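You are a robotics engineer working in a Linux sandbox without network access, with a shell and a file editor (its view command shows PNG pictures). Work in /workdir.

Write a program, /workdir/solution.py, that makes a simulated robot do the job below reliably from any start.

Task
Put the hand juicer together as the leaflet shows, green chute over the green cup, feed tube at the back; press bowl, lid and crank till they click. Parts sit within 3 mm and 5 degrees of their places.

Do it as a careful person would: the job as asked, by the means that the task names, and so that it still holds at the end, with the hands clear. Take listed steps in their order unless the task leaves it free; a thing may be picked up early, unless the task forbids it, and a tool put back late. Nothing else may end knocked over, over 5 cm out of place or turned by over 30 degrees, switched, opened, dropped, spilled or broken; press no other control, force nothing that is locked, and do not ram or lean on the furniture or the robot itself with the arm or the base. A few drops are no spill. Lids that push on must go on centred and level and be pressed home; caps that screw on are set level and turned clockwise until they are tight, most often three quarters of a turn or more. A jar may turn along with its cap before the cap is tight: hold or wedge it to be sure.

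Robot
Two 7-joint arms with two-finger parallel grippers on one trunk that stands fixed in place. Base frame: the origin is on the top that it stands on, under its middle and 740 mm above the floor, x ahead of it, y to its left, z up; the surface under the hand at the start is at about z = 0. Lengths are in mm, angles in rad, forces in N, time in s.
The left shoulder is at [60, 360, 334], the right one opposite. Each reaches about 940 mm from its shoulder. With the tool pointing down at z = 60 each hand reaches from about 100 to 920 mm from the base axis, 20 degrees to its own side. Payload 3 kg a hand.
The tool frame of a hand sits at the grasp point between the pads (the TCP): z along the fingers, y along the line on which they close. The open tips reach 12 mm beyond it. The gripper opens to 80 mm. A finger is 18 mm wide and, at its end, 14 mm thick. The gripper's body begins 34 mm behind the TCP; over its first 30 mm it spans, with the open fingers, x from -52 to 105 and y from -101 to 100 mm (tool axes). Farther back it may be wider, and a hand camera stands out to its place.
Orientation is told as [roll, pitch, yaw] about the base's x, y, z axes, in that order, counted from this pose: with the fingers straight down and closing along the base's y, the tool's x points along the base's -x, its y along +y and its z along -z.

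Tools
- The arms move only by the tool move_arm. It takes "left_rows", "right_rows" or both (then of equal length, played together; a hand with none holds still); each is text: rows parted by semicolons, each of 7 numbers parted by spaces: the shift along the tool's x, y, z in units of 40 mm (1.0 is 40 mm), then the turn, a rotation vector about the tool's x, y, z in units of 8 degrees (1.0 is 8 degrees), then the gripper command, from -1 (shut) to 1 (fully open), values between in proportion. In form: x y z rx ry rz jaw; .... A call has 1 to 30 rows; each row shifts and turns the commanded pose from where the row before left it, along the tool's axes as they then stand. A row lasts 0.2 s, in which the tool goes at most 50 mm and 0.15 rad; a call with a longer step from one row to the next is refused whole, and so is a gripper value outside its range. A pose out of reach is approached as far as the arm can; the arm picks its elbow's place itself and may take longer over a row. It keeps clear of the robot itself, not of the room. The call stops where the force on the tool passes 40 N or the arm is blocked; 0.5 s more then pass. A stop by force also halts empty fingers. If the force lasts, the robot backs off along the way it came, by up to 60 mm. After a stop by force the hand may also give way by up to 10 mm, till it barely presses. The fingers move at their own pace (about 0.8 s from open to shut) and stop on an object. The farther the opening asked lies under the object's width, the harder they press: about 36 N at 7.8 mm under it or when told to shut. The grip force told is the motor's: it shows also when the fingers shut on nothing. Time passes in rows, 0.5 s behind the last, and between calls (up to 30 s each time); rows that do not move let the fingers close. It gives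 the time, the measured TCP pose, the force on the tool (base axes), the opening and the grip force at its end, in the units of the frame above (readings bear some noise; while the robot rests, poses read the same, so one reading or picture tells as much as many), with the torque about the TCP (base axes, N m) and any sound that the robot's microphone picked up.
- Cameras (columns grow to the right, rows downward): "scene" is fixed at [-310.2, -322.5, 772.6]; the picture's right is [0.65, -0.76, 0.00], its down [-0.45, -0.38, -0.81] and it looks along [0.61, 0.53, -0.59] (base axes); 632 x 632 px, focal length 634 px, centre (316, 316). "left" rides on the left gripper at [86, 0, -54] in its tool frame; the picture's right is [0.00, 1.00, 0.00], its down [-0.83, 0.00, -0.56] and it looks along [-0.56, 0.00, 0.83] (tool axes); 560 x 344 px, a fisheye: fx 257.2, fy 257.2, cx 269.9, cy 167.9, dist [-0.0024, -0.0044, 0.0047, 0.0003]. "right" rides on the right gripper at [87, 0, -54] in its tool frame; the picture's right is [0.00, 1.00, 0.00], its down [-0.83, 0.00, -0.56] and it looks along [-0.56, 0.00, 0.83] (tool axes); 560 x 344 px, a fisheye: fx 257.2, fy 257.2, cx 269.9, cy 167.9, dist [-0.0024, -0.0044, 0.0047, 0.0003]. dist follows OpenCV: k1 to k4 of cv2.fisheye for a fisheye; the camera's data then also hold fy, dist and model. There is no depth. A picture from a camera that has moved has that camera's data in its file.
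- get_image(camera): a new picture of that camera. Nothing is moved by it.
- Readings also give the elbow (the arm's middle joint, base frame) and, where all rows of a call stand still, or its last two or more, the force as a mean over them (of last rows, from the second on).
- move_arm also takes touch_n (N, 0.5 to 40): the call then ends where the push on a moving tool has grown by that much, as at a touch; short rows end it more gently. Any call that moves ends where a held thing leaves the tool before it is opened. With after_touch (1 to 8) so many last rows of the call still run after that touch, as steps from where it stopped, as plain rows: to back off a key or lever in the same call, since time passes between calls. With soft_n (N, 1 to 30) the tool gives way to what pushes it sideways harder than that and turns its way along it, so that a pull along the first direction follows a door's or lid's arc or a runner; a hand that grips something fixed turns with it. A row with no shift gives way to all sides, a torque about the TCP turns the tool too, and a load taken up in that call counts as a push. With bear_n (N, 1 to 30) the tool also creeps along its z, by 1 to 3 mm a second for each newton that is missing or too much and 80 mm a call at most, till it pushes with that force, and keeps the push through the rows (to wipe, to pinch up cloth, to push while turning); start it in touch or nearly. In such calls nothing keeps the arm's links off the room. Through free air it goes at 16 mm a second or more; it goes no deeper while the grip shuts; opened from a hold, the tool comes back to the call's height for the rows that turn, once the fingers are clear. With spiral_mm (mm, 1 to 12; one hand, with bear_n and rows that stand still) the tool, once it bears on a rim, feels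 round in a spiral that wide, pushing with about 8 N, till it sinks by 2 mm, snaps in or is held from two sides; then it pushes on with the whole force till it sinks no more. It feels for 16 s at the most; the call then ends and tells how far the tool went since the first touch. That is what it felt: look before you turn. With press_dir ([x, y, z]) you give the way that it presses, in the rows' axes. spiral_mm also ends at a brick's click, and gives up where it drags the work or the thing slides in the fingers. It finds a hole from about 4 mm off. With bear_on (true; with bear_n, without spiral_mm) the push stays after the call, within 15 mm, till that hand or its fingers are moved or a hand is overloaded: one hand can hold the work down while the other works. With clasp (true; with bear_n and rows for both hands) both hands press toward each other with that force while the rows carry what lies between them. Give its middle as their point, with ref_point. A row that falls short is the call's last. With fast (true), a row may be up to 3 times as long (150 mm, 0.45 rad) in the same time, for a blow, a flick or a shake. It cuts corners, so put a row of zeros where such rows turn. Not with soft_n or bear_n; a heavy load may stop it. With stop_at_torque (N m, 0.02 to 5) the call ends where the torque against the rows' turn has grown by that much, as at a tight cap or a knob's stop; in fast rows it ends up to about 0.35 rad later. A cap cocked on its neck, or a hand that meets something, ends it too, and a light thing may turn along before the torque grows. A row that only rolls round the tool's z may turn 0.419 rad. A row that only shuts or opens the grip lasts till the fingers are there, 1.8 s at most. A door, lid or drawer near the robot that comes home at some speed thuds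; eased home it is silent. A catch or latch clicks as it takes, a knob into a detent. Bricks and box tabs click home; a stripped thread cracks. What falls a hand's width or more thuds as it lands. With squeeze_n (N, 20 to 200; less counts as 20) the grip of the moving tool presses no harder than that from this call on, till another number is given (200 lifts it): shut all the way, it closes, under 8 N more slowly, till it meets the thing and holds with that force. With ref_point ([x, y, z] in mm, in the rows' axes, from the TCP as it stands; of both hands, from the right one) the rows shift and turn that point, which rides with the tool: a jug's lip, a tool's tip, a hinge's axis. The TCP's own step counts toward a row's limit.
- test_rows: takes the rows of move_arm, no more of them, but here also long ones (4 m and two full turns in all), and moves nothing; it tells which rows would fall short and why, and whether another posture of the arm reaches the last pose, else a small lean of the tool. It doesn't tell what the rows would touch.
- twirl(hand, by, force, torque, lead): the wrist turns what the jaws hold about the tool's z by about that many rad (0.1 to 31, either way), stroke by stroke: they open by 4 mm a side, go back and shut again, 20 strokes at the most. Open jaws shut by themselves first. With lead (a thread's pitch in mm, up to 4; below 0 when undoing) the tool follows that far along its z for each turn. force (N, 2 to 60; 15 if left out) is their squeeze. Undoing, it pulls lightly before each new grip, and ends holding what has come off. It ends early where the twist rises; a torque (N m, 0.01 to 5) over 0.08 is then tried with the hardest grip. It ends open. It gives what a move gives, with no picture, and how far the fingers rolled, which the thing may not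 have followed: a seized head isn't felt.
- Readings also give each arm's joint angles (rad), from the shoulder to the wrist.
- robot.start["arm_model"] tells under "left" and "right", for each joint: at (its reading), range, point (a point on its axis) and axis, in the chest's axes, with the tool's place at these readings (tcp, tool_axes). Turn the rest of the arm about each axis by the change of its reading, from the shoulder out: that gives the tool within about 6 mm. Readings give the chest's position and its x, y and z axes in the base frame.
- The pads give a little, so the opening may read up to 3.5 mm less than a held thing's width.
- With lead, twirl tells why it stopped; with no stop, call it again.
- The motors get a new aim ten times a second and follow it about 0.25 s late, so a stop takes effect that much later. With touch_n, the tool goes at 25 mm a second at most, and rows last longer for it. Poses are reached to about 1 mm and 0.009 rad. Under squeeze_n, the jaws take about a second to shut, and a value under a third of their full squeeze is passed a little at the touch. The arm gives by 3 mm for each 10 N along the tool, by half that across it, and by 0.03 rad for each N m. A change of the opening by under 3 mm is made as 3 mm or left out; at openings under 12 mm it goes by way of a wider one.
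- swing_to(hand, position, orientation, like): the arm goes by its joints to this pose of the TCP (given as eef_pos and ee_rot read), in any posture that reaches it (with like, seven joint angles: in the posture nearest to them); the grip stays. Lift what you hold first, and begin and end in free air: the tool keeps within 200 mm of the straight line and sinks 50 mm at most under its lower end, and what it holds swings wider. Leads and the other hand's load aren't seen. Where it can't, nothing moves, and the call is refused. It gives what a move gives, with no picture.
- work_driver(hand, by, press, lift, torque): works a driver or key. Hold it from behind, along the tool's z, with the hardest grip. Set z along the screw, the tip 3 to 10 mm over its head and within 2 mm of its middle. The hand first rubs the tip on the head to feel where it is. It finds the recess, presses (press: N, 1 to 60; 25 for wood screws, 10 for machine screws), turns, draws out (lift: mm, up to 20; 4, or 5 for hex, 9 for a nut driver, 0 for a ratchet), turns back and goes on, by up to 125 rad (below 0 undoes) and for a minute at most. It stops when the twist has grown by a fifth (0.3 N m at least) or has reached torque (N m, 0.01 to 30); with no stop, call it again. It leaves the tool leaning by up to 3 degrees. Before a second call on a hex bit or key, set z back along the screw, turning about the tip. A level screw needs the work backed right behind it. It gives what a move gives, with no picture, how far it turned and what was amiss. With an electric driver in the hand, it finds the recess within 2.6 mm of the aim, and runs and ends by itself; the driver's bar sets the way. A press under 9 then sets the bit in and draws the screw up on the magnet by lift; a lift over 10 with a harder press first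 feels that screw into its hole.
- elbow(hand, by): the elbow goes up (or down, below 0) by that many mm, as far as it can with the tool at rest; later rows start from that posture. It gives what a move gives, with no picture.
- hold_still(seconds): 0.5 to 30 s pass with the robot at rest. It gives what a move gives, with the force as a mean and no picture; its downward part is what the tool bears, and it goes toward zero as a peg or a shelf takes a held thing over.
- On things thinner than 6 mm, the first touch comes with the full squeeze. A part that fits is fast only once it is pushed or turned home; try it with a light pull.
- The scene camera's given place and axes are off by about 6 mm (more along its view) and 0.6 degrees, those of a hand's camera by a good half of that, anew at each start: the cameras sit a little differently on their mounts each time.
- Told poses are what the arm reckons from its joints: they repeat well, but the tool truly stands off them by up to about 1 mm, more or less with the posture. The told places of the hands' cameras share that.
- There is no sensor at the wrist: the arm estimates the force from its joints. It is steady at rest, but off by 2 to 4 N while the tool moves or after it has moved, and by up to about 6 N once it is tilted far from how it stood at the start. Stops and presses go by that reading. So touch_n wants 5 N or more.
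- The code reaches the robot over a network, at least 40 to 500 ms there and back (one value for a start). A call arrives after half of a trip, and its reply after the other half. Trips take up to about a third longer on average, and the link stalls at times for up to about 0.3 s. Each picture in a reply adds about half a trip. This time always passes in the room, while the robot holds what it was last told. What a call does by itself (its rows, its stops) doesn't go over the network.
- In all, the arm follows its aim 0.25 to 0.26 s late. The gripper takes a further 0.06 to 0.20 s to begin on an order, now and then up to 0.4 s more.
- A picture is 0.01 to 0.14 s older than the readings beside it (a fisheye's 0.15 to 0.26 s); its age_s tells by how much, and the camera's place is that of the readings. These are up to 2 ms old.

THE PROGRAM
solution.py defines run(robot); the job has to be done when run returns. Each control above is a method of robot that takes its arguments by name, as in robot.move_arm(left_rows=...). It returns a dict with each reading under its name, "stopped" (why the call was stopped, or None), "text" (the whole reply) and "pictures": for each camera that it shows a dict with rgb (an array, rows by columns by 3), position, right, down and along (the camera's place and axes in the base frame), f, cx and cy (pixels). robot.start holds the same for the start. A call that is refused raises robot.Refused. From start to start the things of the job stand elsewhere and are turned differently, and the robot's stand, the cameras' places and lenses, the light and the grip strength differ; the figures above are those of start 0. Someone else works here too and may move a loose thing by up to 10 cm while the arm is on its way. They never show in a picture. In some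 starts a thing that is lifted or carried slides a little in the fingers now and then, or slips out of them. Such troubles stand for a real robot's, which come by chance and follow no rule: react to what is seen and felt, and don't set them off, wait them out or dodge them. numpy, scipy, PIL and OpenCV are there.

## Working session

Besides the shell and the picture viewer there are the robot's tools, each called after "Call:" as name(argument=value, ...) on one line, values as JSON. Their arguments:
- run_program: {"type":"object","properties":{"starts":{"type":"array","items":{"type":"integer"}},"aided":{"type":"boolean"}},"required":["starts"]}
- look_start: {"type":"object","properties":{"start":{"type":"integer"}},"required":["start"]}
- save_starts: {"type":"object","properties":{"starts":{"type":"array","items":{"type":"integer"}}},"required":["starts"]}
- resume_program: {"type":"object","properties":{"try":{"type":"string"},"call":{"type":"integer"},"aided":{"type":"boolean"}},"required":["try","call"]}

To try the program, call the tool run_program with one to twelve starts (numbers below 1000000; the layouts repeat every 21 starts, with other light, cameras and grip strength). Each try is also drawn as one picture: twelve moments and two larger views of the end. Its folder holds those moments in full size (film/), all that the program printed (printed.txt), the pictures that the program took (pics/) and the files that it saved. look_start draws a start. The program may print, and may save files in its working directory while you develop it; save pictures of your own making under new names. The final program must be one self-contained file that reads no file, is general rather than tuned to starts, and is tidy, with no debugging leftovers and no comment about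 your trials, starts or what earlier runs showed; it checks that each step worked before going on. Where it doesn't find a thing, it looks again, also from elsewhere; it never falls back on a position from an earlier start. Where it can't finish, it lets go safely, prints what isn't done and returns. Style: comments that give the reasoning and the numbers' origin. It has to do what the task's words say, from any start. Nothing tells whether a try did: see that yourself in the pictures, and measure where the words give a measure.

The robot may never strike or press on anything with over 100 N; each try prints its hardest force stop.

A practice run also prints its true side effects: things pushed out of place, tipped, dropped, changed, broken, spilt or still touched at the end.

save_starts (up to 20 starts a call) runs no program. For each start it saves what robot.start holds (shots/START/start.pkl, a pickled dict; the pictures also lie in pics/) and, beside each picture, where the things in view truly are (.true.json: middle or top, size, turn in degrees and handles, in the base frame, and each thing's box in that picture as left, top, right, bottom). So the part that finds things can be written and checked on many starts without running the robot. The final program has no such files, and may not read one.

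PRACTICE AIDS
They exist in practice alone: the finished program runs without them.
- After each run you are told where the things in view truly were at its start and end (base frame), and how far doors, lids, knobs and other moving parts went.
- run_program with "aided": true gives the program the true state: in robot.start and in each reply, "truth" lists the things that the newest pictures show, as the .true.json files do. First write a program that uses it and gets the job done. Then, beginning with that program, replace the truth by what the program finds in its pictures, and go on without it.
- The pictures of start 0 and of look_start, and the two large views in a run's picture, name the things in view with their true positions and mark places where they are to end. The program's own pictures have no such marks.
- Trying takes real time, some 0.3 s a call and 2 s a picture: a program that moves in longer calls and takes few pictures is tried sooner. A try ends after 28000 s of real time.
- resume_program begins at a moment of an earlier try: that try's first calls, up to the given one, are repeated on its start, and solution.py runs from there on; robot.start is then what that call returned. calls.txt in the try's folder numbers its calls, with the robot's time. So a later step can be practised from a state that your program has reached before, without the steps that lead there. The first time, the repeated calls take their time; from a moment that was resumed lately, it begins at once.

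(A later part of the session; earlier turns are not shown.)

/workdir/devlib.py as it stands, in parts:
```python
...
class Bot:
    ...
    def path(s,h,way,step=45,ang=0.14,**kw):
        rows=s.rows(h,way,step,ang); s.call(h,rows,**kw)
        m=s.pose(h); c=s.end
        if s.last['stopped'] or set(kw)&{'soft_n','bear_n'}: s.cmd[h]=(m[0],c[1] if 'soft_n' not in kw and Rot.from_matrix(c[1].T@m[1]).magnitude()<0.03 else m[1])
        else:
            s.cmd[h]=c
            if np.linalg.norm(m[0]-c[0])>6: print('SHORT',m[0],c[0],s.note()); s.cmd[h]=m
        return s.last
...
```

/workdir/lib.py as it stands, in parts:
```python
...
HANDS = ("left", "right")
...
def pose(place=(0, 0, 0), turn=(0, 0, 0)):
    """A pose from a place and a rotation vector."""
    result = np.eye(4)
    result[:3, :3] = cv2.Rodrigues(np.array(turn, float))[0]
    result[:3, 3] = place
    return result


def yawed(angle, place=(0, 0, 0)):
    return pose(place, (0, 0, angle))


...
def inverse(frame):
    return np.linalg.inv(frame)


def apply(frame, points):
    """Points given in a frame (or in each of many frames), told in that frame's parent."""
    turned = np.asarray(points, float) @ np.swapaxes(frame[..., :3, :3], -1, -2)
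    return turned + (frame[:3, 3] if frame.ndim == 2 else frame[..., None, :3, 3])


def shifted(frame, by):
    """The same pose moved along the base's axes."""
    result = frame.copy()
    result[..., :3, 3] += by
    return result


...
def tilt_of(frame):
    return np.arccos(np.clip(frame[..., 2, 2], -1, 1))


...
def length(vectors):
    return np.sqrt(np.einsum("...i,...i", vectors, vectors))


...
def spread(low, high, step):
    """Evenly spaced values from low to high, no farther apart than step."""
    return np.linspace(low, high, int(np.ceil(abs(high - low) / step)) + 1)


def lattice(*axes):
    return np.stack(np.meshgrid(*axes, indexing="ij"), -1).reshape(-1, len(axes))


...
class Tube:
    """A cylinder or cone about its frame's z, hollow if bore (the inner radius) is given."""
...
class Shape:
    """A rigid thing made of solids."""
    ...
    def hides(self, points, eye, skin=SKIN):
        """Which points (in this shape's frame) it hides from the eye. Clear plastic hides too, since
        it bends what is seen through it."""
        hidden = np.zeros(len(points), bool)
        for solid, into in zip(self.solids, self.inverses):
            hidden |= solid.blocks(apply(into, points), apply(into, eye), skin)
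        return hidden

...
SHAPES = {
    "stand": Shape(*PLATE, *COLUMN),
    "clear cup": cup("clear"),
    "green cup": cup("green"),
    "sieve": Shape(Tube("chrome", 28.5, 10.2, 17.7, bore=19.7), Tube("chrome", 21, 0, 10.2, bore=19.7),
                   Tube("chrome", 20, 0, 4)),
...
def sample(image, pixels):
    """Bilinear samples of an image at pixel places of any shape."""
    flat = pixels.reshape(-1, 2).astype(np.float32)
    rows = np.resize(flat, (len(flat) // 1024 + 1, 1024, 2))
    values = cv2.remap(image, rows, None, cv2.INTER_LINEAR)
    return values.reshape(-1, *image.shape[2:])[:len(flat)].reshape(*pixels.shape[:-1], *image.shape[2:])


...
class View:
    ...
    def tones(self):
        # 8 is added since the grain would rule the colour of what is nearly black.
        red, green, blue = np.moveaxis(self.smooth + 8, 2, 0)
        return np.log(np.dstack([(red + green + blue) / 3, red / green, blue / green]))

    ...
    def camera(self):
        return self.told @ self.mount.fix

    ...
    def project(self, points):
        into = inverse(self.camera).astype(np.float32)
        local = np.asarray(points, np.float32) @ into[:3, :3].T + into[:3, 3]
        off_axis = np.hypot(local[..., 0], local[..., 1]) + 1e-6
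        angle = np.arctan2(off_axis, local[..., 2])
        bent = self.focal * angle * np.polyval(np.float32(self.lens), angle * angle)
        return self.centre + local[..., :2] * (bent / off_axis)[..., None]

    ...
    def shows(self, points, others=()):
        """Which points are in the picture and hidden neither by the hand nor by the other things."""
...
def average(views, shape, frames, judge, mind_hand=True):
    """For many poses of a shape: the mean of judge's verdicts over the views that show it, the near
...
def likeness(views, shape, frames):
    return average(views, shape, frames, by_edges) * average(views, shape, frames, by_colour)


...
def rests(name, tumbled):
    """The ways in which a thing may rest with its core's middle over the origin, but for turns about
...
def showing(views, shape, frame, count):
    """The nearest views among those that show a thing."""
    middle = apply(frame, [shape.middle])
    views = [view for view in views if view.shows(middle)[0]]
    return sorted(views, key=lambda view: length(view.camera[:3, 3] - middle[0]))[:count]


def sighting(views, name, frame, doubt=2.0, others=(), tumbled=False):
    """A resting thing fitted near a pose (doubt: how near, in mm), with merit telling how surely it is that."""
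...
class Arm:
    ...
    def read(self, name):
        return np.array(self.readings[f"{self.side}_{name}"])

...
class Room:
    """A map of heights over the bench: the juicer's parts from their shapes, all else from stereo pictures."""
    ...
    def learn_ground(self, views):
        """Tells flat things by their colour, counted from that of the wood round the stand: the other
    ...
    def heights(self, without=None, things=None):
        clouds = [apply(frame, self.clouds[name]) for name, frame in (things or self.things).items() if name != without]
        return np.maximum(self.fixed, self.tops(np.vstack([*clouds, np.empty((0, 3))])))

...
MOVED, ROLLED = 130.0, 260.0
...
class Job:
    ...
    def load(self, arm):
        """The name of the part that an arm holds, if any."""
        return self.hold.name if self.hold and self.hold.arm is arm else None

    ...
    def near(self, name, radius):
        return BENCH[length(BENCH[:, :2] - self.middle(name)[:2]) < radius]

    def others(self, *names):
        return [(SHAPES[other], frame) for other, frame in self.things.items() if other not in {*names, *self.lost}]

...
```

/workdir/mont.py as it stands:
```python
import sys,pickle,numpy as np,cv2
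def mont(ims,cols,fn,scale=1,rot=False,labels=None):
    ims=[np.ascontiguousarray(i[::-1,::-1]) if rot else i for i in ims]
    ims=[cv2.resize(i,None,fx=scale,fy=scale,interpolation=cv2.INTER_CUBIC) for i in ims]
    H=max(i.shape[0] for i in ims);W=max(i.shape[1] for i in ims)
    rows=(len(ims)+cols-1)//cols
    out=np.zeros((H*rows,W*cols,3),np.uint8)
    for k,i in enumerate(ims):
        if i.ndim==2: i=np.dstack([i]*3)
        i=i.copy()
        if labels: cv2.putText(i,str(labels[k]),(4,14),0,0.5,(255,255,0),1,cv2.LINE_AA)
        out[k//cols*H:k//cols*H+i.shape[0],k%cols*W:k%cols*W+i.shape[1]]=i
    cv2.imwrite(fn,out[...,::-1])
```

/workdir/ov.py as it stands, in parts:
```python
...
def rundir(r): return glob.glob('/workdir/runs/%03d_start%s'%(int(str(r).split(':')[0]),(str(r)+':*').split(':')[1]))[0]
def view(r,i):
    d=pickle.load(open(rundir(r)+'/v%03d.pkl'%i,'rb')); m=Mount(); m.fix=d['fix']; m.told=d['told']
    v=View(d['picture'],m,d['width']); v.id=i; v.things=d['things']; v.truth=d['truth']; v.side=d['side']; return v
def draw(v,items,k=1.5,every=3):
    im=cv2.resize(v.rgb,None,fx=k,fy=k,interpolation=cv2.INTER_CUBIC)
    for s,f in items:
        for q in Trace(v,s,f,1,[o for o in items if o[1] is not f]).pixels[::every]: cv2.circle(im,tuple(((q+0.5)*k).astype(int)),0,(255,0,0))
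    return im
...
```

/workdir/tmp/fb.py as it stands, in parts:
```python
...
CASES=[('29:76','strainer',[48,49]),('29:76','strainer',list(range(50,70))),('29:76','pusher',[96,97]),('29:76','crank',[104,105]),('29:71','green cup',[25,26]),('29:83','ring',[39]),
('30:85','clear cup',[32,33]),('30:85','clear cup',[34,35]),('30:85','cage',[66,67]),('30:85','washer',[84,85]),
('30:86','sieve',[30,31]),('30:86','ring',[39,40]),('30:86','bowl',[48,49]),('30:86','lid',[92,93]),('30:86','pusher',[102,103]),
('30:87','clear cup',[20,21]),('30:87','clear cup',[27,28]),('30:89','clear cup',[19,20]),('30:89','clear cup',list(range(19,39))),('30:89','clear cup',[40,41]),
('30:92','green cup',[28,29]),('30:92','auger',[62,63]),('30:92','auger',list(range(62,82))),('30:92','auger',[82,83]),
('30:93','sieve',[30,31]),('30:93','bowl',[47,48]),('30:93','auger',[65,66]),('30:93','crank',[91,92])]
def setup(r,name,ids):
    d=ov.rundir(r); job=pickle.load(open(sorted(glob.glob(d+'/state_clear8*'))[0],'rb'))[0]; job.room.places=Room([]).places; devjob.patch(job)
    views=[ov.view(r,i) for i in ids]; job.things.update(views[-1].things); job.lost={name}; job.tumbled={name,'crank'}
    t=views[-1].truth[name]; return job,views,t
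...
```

View /workdir/tmp/o.png

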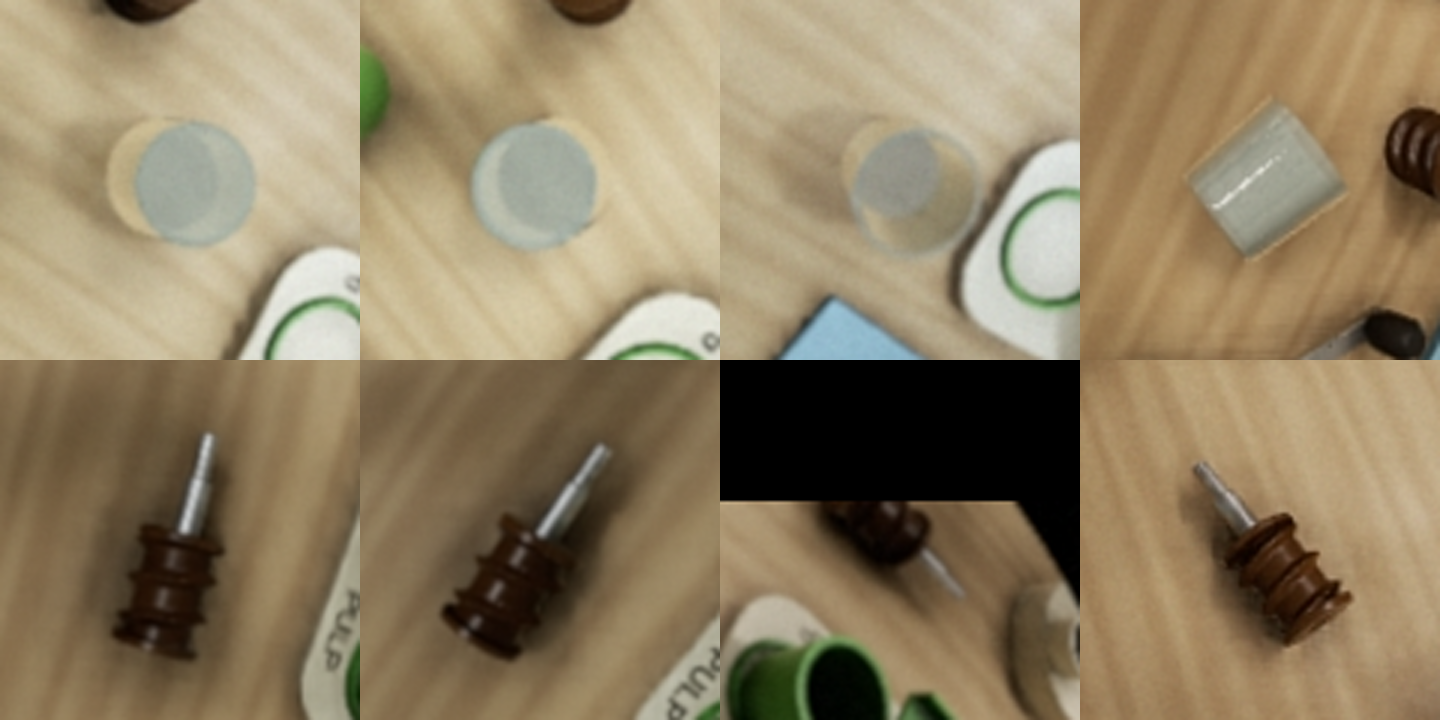

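```bash
cd /workdir && ls -d runs/*/ | while read d; do n=$(ls $d | grep -c '^v.*pkl'); s=$(ls $d | grep -c '^state_clear[0-9]'); echo -n "$(basename $d):$n/$s "; done; echo; du -sh runs; df -h . | tail -1; python3 - <<'E'
import ov,glob,pickle,numpy as np,sys
sys.path.insert(0,'tmp')
from lib import *
import devjob
for r in ('29:76','29:71','29:83','30:85','30:86','30:87','30:89','30:92','30:93'):
    d=ov.rundir(r); job=pickle.load(open(sorted(glob.glob(d+'/state_clear8*'))[0],'rb'))[0]; R=job.room; R.places=Room([]).places
    pts=R.places[R.bare&(R.heights()==0)&(length(R.places-job.things['stand'][:3,3])<300)][::20]
    out={'left':[],'right':[]}
    for i in range(0,40):
        v=ov.view(r,i); ok=v.shows(pts)
        if ok.sum()>300:
            t=sample(v.tones,v.project(pts[ok])); m=np.median(t,0); out[v.side].append([*m,*(np.median(abs(t-m),0)*1.48)])
    print(r,' | '.join('%s med %s sd %s within %s'%(k[0],np.median(a,0)[:3].round(2),np.std(a,0)[:3].round(2),np.median(a,0)[3:].round(2)) for k,a in out.items()))
E
```

```text
003_start5:0/0 004_start3:0/0 005_start5:0/0 006_start5:0/0 007_start5:0/0 008_start11:0/0 009_start11:0/0 010_start11:0/0 011_start11:0/0 012_start0:0/0 012_start6:0/0 013_start1:0/0 013_start10:0/0 013_start12:0/0 013_start13:0/0 013_start14:0/0 013_start17:0/0 013_start2:0/0 013_start3:0/0 013_start4:0/0 013_start9:0/0 014_start2:0/0 015_start5:50/0 016_start5:0/0 017_start5:27/0 018_start5:16/0 019_start0:75/0 019_start6:16/0 019_start9:44/0 020_start6:19/1 021_start9:44/1 022_start6:0/0 023_start6:0/0 024_start27:98/1 024_start43:187/1 025_start43:0/0 026_start44:80/2 026_start45:101/1 026_start52:74/1 026_start64:77/1 027_start46:121/1 027_start49:108/1 027_start50:104/1 027_start53:84/1 027_start54:82/1 027_start55:157/2 027_start56:168/1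 027_start57:78/1 027_start58:84/1 027_start59:78/1 027_start60:18/0 027_start61:67/1 028_start0:0/0 029_start71:48/1 029_start76:114/1 029_start83:93/1 030_start85:110/2 030_start86:115/1 030_start87:36/1 030_start89:49/1 030_start92:202/1 030_start93:105/1 
5.1G	runs
/dev/vda        252G  6.6G   75G   9% /
29:76 l med [ 4.93  0.16 -0.24] sd [0.1  0.01 0.01] within [0.15 0.03 0.04] | r med [ 4.95  0.11 -0.19] sd [0.07 0.01 0.02] within [0.19 0.04 0.04]
29:71 l med [ 4.96  0.13 -0.27] sd [0.06 0.01 0.02] within [0.13 0.03 0.04] | r med [ 5.11  0.14 -0.26] sd [0.06 0.01 0.01] within [0.16 0.04 0.05]
29:83 l med [ 4.96  0.16 -0.33] sd [0.07 0.   0.01] within [0.18 0.03 0.05] | r med [ 4.95  0.18 -0.39] sd [0.06 0.01 0.02] within [0.2  0.04 0.05]
30:85 l med [ 4.79  0.2  -0.35] sd [0.09 0.04 0.05] within [0.19 0.04 0.05] | r med [ 5.06  0.22 -0.33] sd [0.06 0.01 0.02] within [0.19 0.04 0.05]
30:86 l med [ 4.89  0.19 -0.34] sd [0.04 0.01 0.02] within [0.17 0.04 0.04] | r med [ 5.05  0.14 -0.3 ] sd [0.07 0.01 0.02] within [0.2  0.04 0.05]Traceback (most recent call last):
  File "<stdin>", line 10, in <module>
  File "/workdir/ov.py", line 8, in view
    d=pickle.load(open(rundir(r)+'/v%03d.pkl'%i,'rb')); m=Mount(); m.fix=d['fix']; m.told=d['told']
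                  ~~~~^^^^^^^^^^^^^^^^^^^^^^^^^^^^^^^
FileNotFoundError: [Errno 2] No such file or directory: '/workdir/runs/030_start87/v036.pkl'
```

```bash
cd /workdir && cat > tmp/tones.py <<'E'
import sys; sys.path.insert(0,'/workdir')
import ov,glob,pickle,numpy as np,os
from lib import *
import devjob
RUNS=['24:27','24:43','26:44','26:45','26:52','26:64','27:46','27:49','27:50','27:53','27:54','27:55','27:56','27:57','27:58','27:59','27:61','29:76','29:71','29:83','30:85','30:86','30:87','30:89','30:92','30:93']
def one(r):
    views=[ov.view(r,i) for i in range(18)]; things=ov.view(r,18).things
    pts=lattice(spread(150,600,15),spread(-250,600,15),[0]); out=[]
    for side in HANDS:
        own=[v for v in views if v.side==side]
        fix=[w for w in (ov.view(r,i) for i in range(18,60) if os.path.exists(ov.rundir(r)+'/v%03d.pkl'%i)) if w.side==side][:1]
        for v in own:
            if fix: v.mount=fix[0].mount
        w=np.vstack([sample(v.tones,v.project(pts[v.shows(pts)])) for v in own]); wood=np.median(w,0)
        out.append(('wood','wood',wood,w[::20]))
        for v in own:
            for n,f in things.items():
                S=SHAPES[n]; eye=apply(inverse(f),v.camera[:3,3]); 
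                if length(eye)>520: continue
                ok=(((eye-S.skin)*S.normals).sum(1)/length(eye)>0.3)&~S.hides(S.skin,eye)
                ok[ok]=v.shows(apply(f,S.skin[ok]),[(SHAPES[m],g) for m,g in things.items() if m!=n])
                for c in np.unique(S.colours):
                    k=ok&(S.colours==c)
                    if k.sum()>3: out.append((n,c,wood,sample(v.tones,v.project(apply(f,S.skin[k])))[::3]))
    return out
if __name__=='__main__':
    from multiprocessing import Pool
    cv2.setNumThreads(1)
    with Pool(2) as p: D=sum(p.map(one,RUNS),[])
    pickle.dump(D,open('/workdir/tmp/tones.pkl','wb'))
    print(np.array([w for n,c,w,t in D if n=='wood']).mean(0),np.array([w for n,c,w,t in D if n=='wood']).std(0))
    for key in sorted({(c,n) for n,c,w,t in D}):
        raw=np.vstack([t for n,c,w,t in D if (c,n)==key]); nor=np.vstack([t-(w-(4.95,0.16,-0.3)) for n,c,w,t in D if (c,n)==key])
        mad=lambda a:(np.median(abs(a-np.median(a,0)),0)*1.48).round(2)
        print('%-7s %-9s'%key,np.median(raw,0).round(2),mad(raw),'|',np.median(nor,0).round(2),mad(nor))
E
OMP_NUM_THREADS=1 OPENBLAS_NUM_THREADS=1 python3 tmp/tones.py
```

```text
[ 4.97  0.1  -0.25] [0.09 0.04 0.05]
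black   crank     [ 3.77  0.09 -0.17] [0.49 0.09 0.14] | [ 3.73  0.15 -0.22] [0.49 0.08 0.13]
black   strainer  [ 4.04  0.12 -0.2 ] [0.44 0.07 0.13] | [ 4.03  0.18 -0.24] [0.42 0.06 0.12]
brown   auger     [ 3.82  0.33 -0.38] [0.72 0.16 0.19] | [ 3.79  0.4  -0.42] [0.71 0.16 0.18]
chrome  sieve     [ 5.06  0.02 -0.05] [0.47 0.04 0.07] | [ 5.01  0.08 -0.09] [0.45 0.04 0.06]
clear   bowl      [ 4.93  0.05 -0.18] [0.15 0.04 0.06] | [ 4.94  0.11 -0.22] [0.11 0.03 0.05]
clear   clear cup [ 4.95  0.08 -0.22] [0.15 0.06 0.08] | [ 4.92  0.13 -0.26] [0.1  0.05 0.07]
cream   lid       [ 5.24  0.04 -0.11] [0.22 0.04 0.07] | [ 5.24  0.11 -0.16] [0.19 0.03 0.06]
cream   stand     [ 5.21  0.03 -0.12] [0.2  0.03 0.07] | [ 5.19  0.09 -0.17] [0.18 0.03 0.06]
green   bowl      [ 4.36 -0.28 -0.63] [0.29 0.3  0.21] | [ 4.36 -0.22 -0.67] [0.26 0.29 0.21]
green   cage      [ 4.44 -0.19 -0.56] [0.35 0.13 0.18] | [ 4.44 -0.12 -0.61] [0.33 0.13 0.17]
green   green cup [ 4.08 -0.33 -0.68] [0.67 0.21 0.26] | [ 4.05 -0.28 -0.72] [0.65 0.2  0.27]
green   pusher    [ 4.52 -0.39 -0.78] [0.38 0.22 0.19] | [ 4.49 -0.33 -0.83] [0.36 0.22 0.18]
green   stand     [ 4.63 -0.18 -0.42] [0.28 0.08 0.15] | [ 4.61 -0.12 -0.47] [0.24 0.08 0.13]
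mesh    strainer  [ 3.23  0.17 -0.27] [0.97 0.08 0.18] | [ 3.21  0.24 -0.34] [0.96 0.07 0.16]
orange  ring      [ 4.85  0.46 -0.64] [0.18 0.17 0.41] | [ 4.84  0.53 -0.69] [0.17 0.16 0.41]
steel   auger     [ 4.71  0.11 -0.17] [0.7  0.11 0.16] | [ 4.67  0.16 -0.21] [0.68 0.1  0.15]
steel   bowl      [ 4.79  0.09 -0.16] [0.22 0.06 0.1 ] | [ 4.8   0.16 -0.21] [0.21 0.06 0.09]
steel   crank     [ 4.86  0.01 -0.05] [0.37 0.07 0.07] | [ 4.83  0.07 -0.1 ] [0.37 0.06 0.07]
steel   stand     [ 5.06  0.02 -0.07] [0.27 0.03 0.06] | [ 5.04  0.09 -0.13] [0.24 0.02 0.05]
white   washer    [ 5.26 -0.05 -0.01] [0.19 0.06 0.04] | [ 5.21  0.01 -0.05] [0.18 0.06 0.03]
wood    wood      [ 4.97  0.09 -0.24] [0.27 0.1  0.14] | [ 4.95  0.16 -0.3 ] [0.25 0.09 0.12]
```

```bash
cd /workdir && python3 - <<'E'
import re
t=open('tmp/tones.py').read()
t=t.replace("pts=lattice(spread(150,600,15),spread(-250,600,15),[0]); out=[]","R=Room([]); R.things.update(things); R.learn_ground(views); pts=R.places[R.bare&(length(R.places-things['stand'][:3,3])<300)][::20]; out=[]")
t=t.replace("w-(4.95,0.16,-0.3)","(w-(4.95,0.15,-0.3))*(0,1,1)")
open('tmp/tones.py','w').write(t)
E
OMP_NUM_THREADS=1 OPENBLAS_NUM_THREADS=1 python3 tmp/tones.py
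```

```text
[ 5.01  0.12 -0.27] [0.1  0.04 0.05]
black   crank     [ 3.77  0.09 -0.17] [0.49 0.09 0.14] | [ 3.77  0.12 -0.2 ] [0.49 0.08 0.13]
black   strainer  [ 4.04  0.12 -0.2 ] [0.44 0.07 0.13] | [ 4.04  0.14 -0.22] [0.44 0.06 0.12]
brown   auger     [ 3.82  0.33 -0.38] [0.72 0.16 0.19] | [ 3.82  0.37 -0.41] [0.72 0.16 0.17]
chrome  sieve     [ 5.06  0.02 -0.05] [0.47 0.04 0.07] | [ 5.06  0.05 -0.08] [0.47 0.04 0.06]
clear   bowl      [ 4.93  0.05 -0.18] [0.15 0.04 0.06] | [ 4.93  0.07 -0.19] [0.15 0.03 0.05]
clear   clear cup [ 4.95  0.08 -0.22] [0.15 0.06 0.08] | [ 4.95  0.1  -0.25] [0.15 0.05 0.07]
cream   lid       [ 5.24  0.04 -0.11] [0.22 0.04 0.07] | [ 5.24  0.07 -0.14] [0.22 0.03 0.06]
cream   stand     [ 5.21  0.03 -0.12] [0.2  0.03 0.07] | [ 5.21  0.06 -0.15] [0.2  0.02 0.05]
green   bowl      [ 4.36 -0.28 -0.63] [0.29 0.3  0.21] | [ 4.36 -0.25 -0.65] [0.29 0.29 0.2 ]
green   cage      [ 4.44 -0.19 -0.56] [0.35 0.13 0.18] | [ 4.44 -0.16 -0.58] [0.35 0.13 0.17]
green   green cup [ 4.08 -0.33 -0.68] [0.67 0.21 0.26] | [ 4.08 -0.3  -0.72] [0.67 0.21 0.27]
green   pusher    [ 4.52 -0.39 -0.78] [0.38 0.22 0.19] | [ 4.52 -0.36 -0.82] [0.38 0.22 0.19]
green   stand     [ 4.63 -0.18 -0.42] [0.28 0.08 0.15] | [ 4.63 -0.15 -0.45] [0.28 0.08 0.13]
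mesh    strainer  [ 3.23  0.17 -0.27] [0.97 0.08 0.18] | [ 3.23  0.21 -0.32] [0.97 0.07 0.16]
orange  ring      [ 4.85  0.46 -0.64] [0.18 0.17 0.41] | [ 4.85  0.5  -0.67] [0.18 0.15 0.41]
steel   auger     [ 4.71  0.11 -0.17] [0.7  0.11 0.16] | [ 4.71  0.14 -0.19] [0.7  0.1  0.15]
steel   bowl      [ 4.79  0.09 -0.16] [0.22 0.06 0.1 ] | [ 4.79  0.11 -0.18] [0.22 0.05 0.08]
steel   crank     [ 4.86  0.01 -0.05] [0.37 0.07 0.07] | [ 4.86  0.04 -0.08] [0.37 0.06 0.07]
steel   stand     [ 5.06  0.02 -0.07] [0.27 0.03 0.06] | [ 5.06  0.05 -0.11] [0.27 0.02 0.05]
white   washer    [ 5.26 -0.05 -0.01] [0.19 0.06 0.04] | [ 5.26 -0.02 -0.04] [0.19 0.06 0.04]
wood    wood      [ 5.01  0.12 -0.27] [0.24 0.07 0.1 ] | [ 5.01  0.15 -0.3 ] [0.24 0.05 0.07]
```

```bash
cd /workdir && grep -n "auger" runs/030_start93/log.txt | head -30; cat > tmp/aug.py <<'E'
import sys; sys.path.insert(0,'/workdir')
import ov,glob,pickle,numpy as np,os,re
from lib import *
import lib
pin=[Tube("steel", 6, 48.7, 74.3),Tube("steel", 4, 74.3, 94.5)]
M={'cyl':SHAPES['auger'],
 'core14':Shape(Tube('brown',19.4,0,3.8),Tube('brown',14,3.8,45),Tube('brown',19.5,45,48.7),*pin),
 'core15':Shape(Tube('brown',19.4,0,3.8),Tube('brown',15,3.8,45),Tube('brown',19.5,45,48.7),*pin),
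 'core13':Shape(Tube('brown',19.4,0,3.8),Tube('brown',13,3.8,45),Tube('brown',19.5,45,48.7),*pin),
 'cone':Shape(Tube('brown',19.4,0,3.8),Tube('brown',15.5,3.8,45,top_radius=12),Tube('brown',19.5,45,48.7),*pin),
 }
def lying(t,sgn): return yawed(np.radians(t['yaw']),t['centre'])@pose(turn=(0,sgn*np.pi/2,0))@pose(-SHAPES['auger'].middle)
cases=[]
cases.append(('93 lying',[ov.view('30:93',i) for i in (65,66)],ov.view('30:93',67).things['auger'],True))
cases.append(('93 lying close',[ov.view('30:93',i) for i in (67,68)],ov.view('30:93',69).things['auger'],True))
v=ov.view('30:92',63); cases.append(('92 lying',[ov.view('30:92',i) for i in (62,63)],lying(v.truth['auger'],1),True))
for r in ('30:85','30:86','29:83','27:50','27:53'):
    L=open(ov.rundir(r)+'/log.txt').read(); ids=eval(re.findall(r'sight confirm auger (\[\d+, \d+\])',L)[0])
    f=ov.view(r,ids[1]+1).things['auger']
    cases.append((r+' close',[ov.view(r,i) for i in ids],f,False))
    f=ov.view(r,18).things['auger']; cases.append((r+' survey',showing([ov.view(r,i) for i in range(18)],SHAPES['auger'],f,6),f,False))
for tag,views,f,tum in cases:
    out=[]
    for k,S in M.items():
        SHAPES['auger']=S; fit=sighting(views,'auger',f,2,[(SHAPES[n],g) for n,g in views[-1].things.items() if n!='auger'],tum); out.append('%s %.2f/%.2f'%(k,fit.merit,fit.score))
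    print(tag,*out,sep='  ')
from mont import mont
ims=[]
for i in (67,68):
    v=ov.view('30:93',i); f=ov.view('30:93',69).things['auger']; p=v.project(apply(f,[S.middle]))[0].astype(int)
    for k in ('cyl','core14'):
        im=ov.draw(v,[(M[k],f)],4,1); im=np.pad(im,((300,300),(300,300),(0,0))); ims.append(im[p[1]*4:p[1]*4+600,p[0]*4:p[0]*4+600])
mont(ims[1::2],2,'/workdir/tmp/o.png',1)
E
python3 tmp/aug.py
```

```text
11:  found auger 122 -51 0 err -0.6 -1.7 -0.5
211:== auger call 405 t479 real 850
212:  plan auger right grip 0 cost 2.8 lean 0.55 0.55 to 320 64 97
213:    sight confirm auger [63] merit 0.45 score 0.75 at 123.3 -49.5 0.4 step 1.0 1.2 0.1 err 0.3 -0.5 -0.4
215:    sight confirm auger [63, 64] merit 0.40 score 0.71 at 123.2 -49.3 0.5 step -0.2 0.2 0.1 err 0.2 -0.3 -0.3
218:  DROPPING auger
220:  refind auger [65, 66] True 93 -102 19 tilt 1.6 err 1.6 -1.5 0.4 m0.28/0.49 5s
221:== auger call 434 t511 real 881
222:  plan auger left grip 1relay cost 4.6 lean 0.37 0.00 to 320 64 97
223:    sight confirm auger [67] merit 0.26 score 0.53 at 89.5 -102.4 19.3 step -3.8 -0.6 -0.0 err -2.2 -2.0 0.4
225:    sight confirm auger [67, 68] merit 0.28 score 0.55 at 89.8 -102.3 19.8 step 0.0 -0.1 0.4 err -2.0 -1.9 0.8
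93 lying  cyl 0.28/0.49  core14 0.29/0.46  core15 0.27/0.45  core13 0.27/0.45  cone 0.28/0.46
93 lying close  cyl 0.28/0.55  core14 0.28/0.53  core15 0.29/0.53  core13 0.28/0.52  cone 0.29/0.53
92 lying  cyl 0.06/0.14  core14 0.09/0.15  core15 0.07/0.15  core13 0.05/0.13  cone 0.05/0.14
30:85 close  cyl 0.37/0.68  core14 0.35/0.61  core15 0.35/0.59  core13 0.35/0.60  cone 0.35/0.59
30:85 survey  cyl 0.39/0.62  core14 0.37/0.58  core15 0.37/0.58  core13 0.36/0.59  cone 0.36/0.58
30:86 close  cyl 0.41/0.73  core14 0.42/0.72  core15 0.40/0.72  core13 0.39/0.72  cone 0.37/0.71
30:86 survey  cyl 0.38/0.59  core14 0.34/0.53  core15 0.35/0.52  core13 0.34/0.53  cone 0.34/0.53
29:83 close  cyl 0.39/0.72  core14 0.29/0.62  core15 0.29/0.61  core13 0.29/0.62  cone 0.34/0.62
29:83 survey  cyl 0.34/0.52  core14 0.31/0.47  core15 0.30/0.48  core13 0.30/0.48  cone 0.31/0.48
27:50 close  cyl 0.43/0.71  core14 0.46/0.68  core15 0.46/0.67  core13 0.44/0.69  cone 0.42/0.68
27:50 survey  cyl 0.31/0.46  core14 0.27/0.42  core15 0.27/0.42  core13 0.25/0.41  cone 0.27/0.42
27:53 close  cyl 0.37/0.66  core14 0.33/0.58  core15 0.33/0.59  core13 0.34/0.58  cone 0.34/0.60
27:53 survey  cyl 0.36/0.51  core14 0.31/0.45  core15 0.31/0.45  core13 0.32/0.45  cone 0.32/0.45
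```

View /workdir/tmp/o.png

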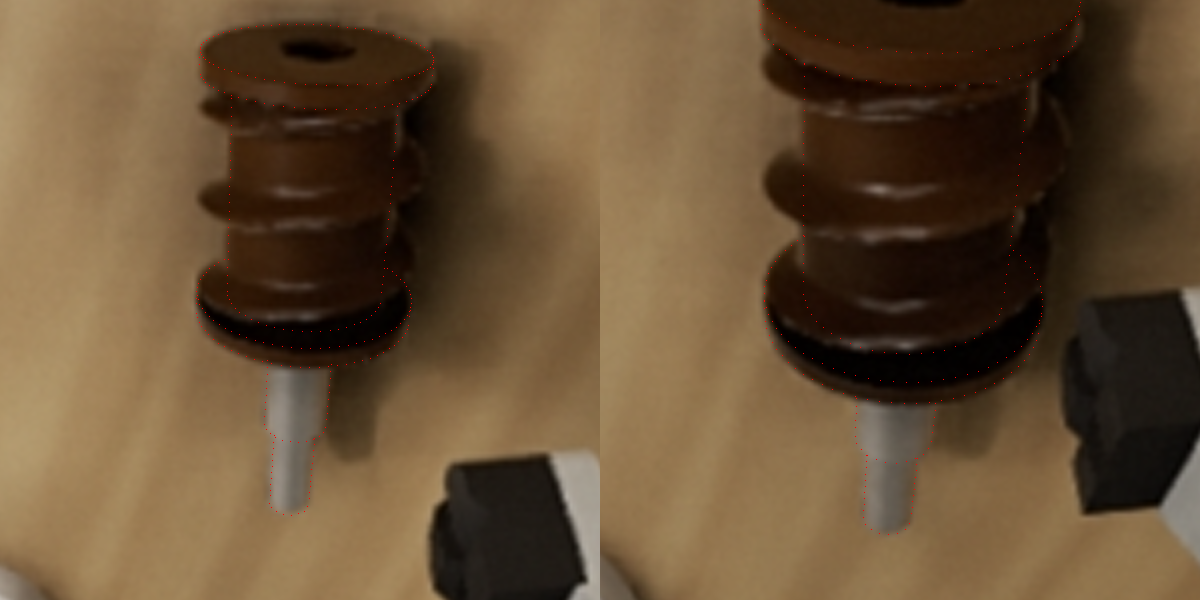

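```bash
cd /workdir && cat > tmp/aug2.py <<'E'
import sys; sys.path.insert(0,'/workdir'); sys.path.insert(0,'/workdir/tmp')
from fb import *
pin=[Tube("steel", 6, 48.7, 74.3),Tube("steel", 4, 74.3, 94.5)]
M={'cyl':SHAPES['auger'],
 'core14':Shape(Tube('brown',19.4,0,3.8),Tube('brown',14.5,3.8,45),Tube('brown',19.5,45,48.7),*pin),
 'core only':Shape(Tube('brown',19.4,0,3.8),Tube('brown',14.5,3.8,46),Tube('brown',19.5,46,46.2),*pin),
 }
for c in (21,26):
  job,views,t=setup(*CASES[c])
  for k,S in M.items():
    SHAPES['auger']=S; rests.cache_clear()
    fr=np.array([yawed(y,t['centre'])@pose(turn=(0,np.pi/2,0))@pose(-S.middle) for y in spread(0,6.28,0.05)])
    L=likeness(views,S,fr); f=fr[L.argmax()]
    fit=sighting(views,'auger',f,2,job.others('auger'),True)
    places=job.near('auger',ROLLED); ways=rests('auger',True)
    by_height = {round(apply(way, S.middle)[2] / 8): way for way in ways}.values()
    colours = np.max([average(views, S, shifted(np.tile(way, (len(places), 1, 1)), places), by_colour) for way in by_height], 0)
    i=length(places-np.array(t['centre'])*(1,1,0)).argmin()
    print(c,k,'like %.2f edges %.2f col %.2f'%(L.max(),average(views,S,f[None],by_edges)[0],average(views,S,f[None],by_colour)[0]),'fit %.2f/%.2f'%(fit.merit,fit.score),'rank',(colours>colours[i]).sum(),'of',len(places),'budget',40000//len(ways),'col',colours[i].round(2),[(tilt_of(w).round(2),apply(w,S.middle)[2].round()) for w in by_height])
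E
python3 tmp/aug2.py
```

```text
21 cyl like 0.25 edges 0.33 col 0.75 fit 0.24/0.33 rank 11499 of 13237 budget 2857 col 0.34 [(np.float64(3.14), np.float64(47.0)), (np.float64(1.57), np.float64(19.0))]
21 core14 like 0.12 edges 0.17 col 0.74 fit 0.25/0.33 rank 11605 of 13236 budget 2857 col 0.33 [(np.float64(3.14), np.float64(47.0)), (np.float64(1.57), np.float64(19.0))]
21 core only like 0.15 edges 0.20 col 0.75 fit 0.24/0.33 rank 11230 of 13236 budget 2857 col 0.36 [(np.float64(3.14), np.float64(47.0)), (np.float64(1.57), np.float64(19.0))]
26 cyl like 0.19 edges 0.34 col 0.54 fit 0.25/0.49 rank 8781 of 10811 budget 2857 col 0.47 [(np.float64(3.14), np.float64(47.0)), (np.float64(1.57), np.float64(19.0))]
26 core14 like 0.13 edges 0.27 col 0.48 fit 0.22/0.46 rank 8316 of 10811 budget 2857 col 0.5 [(np.float64(3.14), np.float64(47.0)), (np.float64(1.57), np.float64(19.0))]
26 core only like 0.13 edges 0.28 col 0.46 fit 0.22/0.49 rank 8311 of 10811 budget 2857 col 0.49 [(np.float64(3.14), np.float64(47.0)), (np.float64(1.57), np.float64(19.0))]
```

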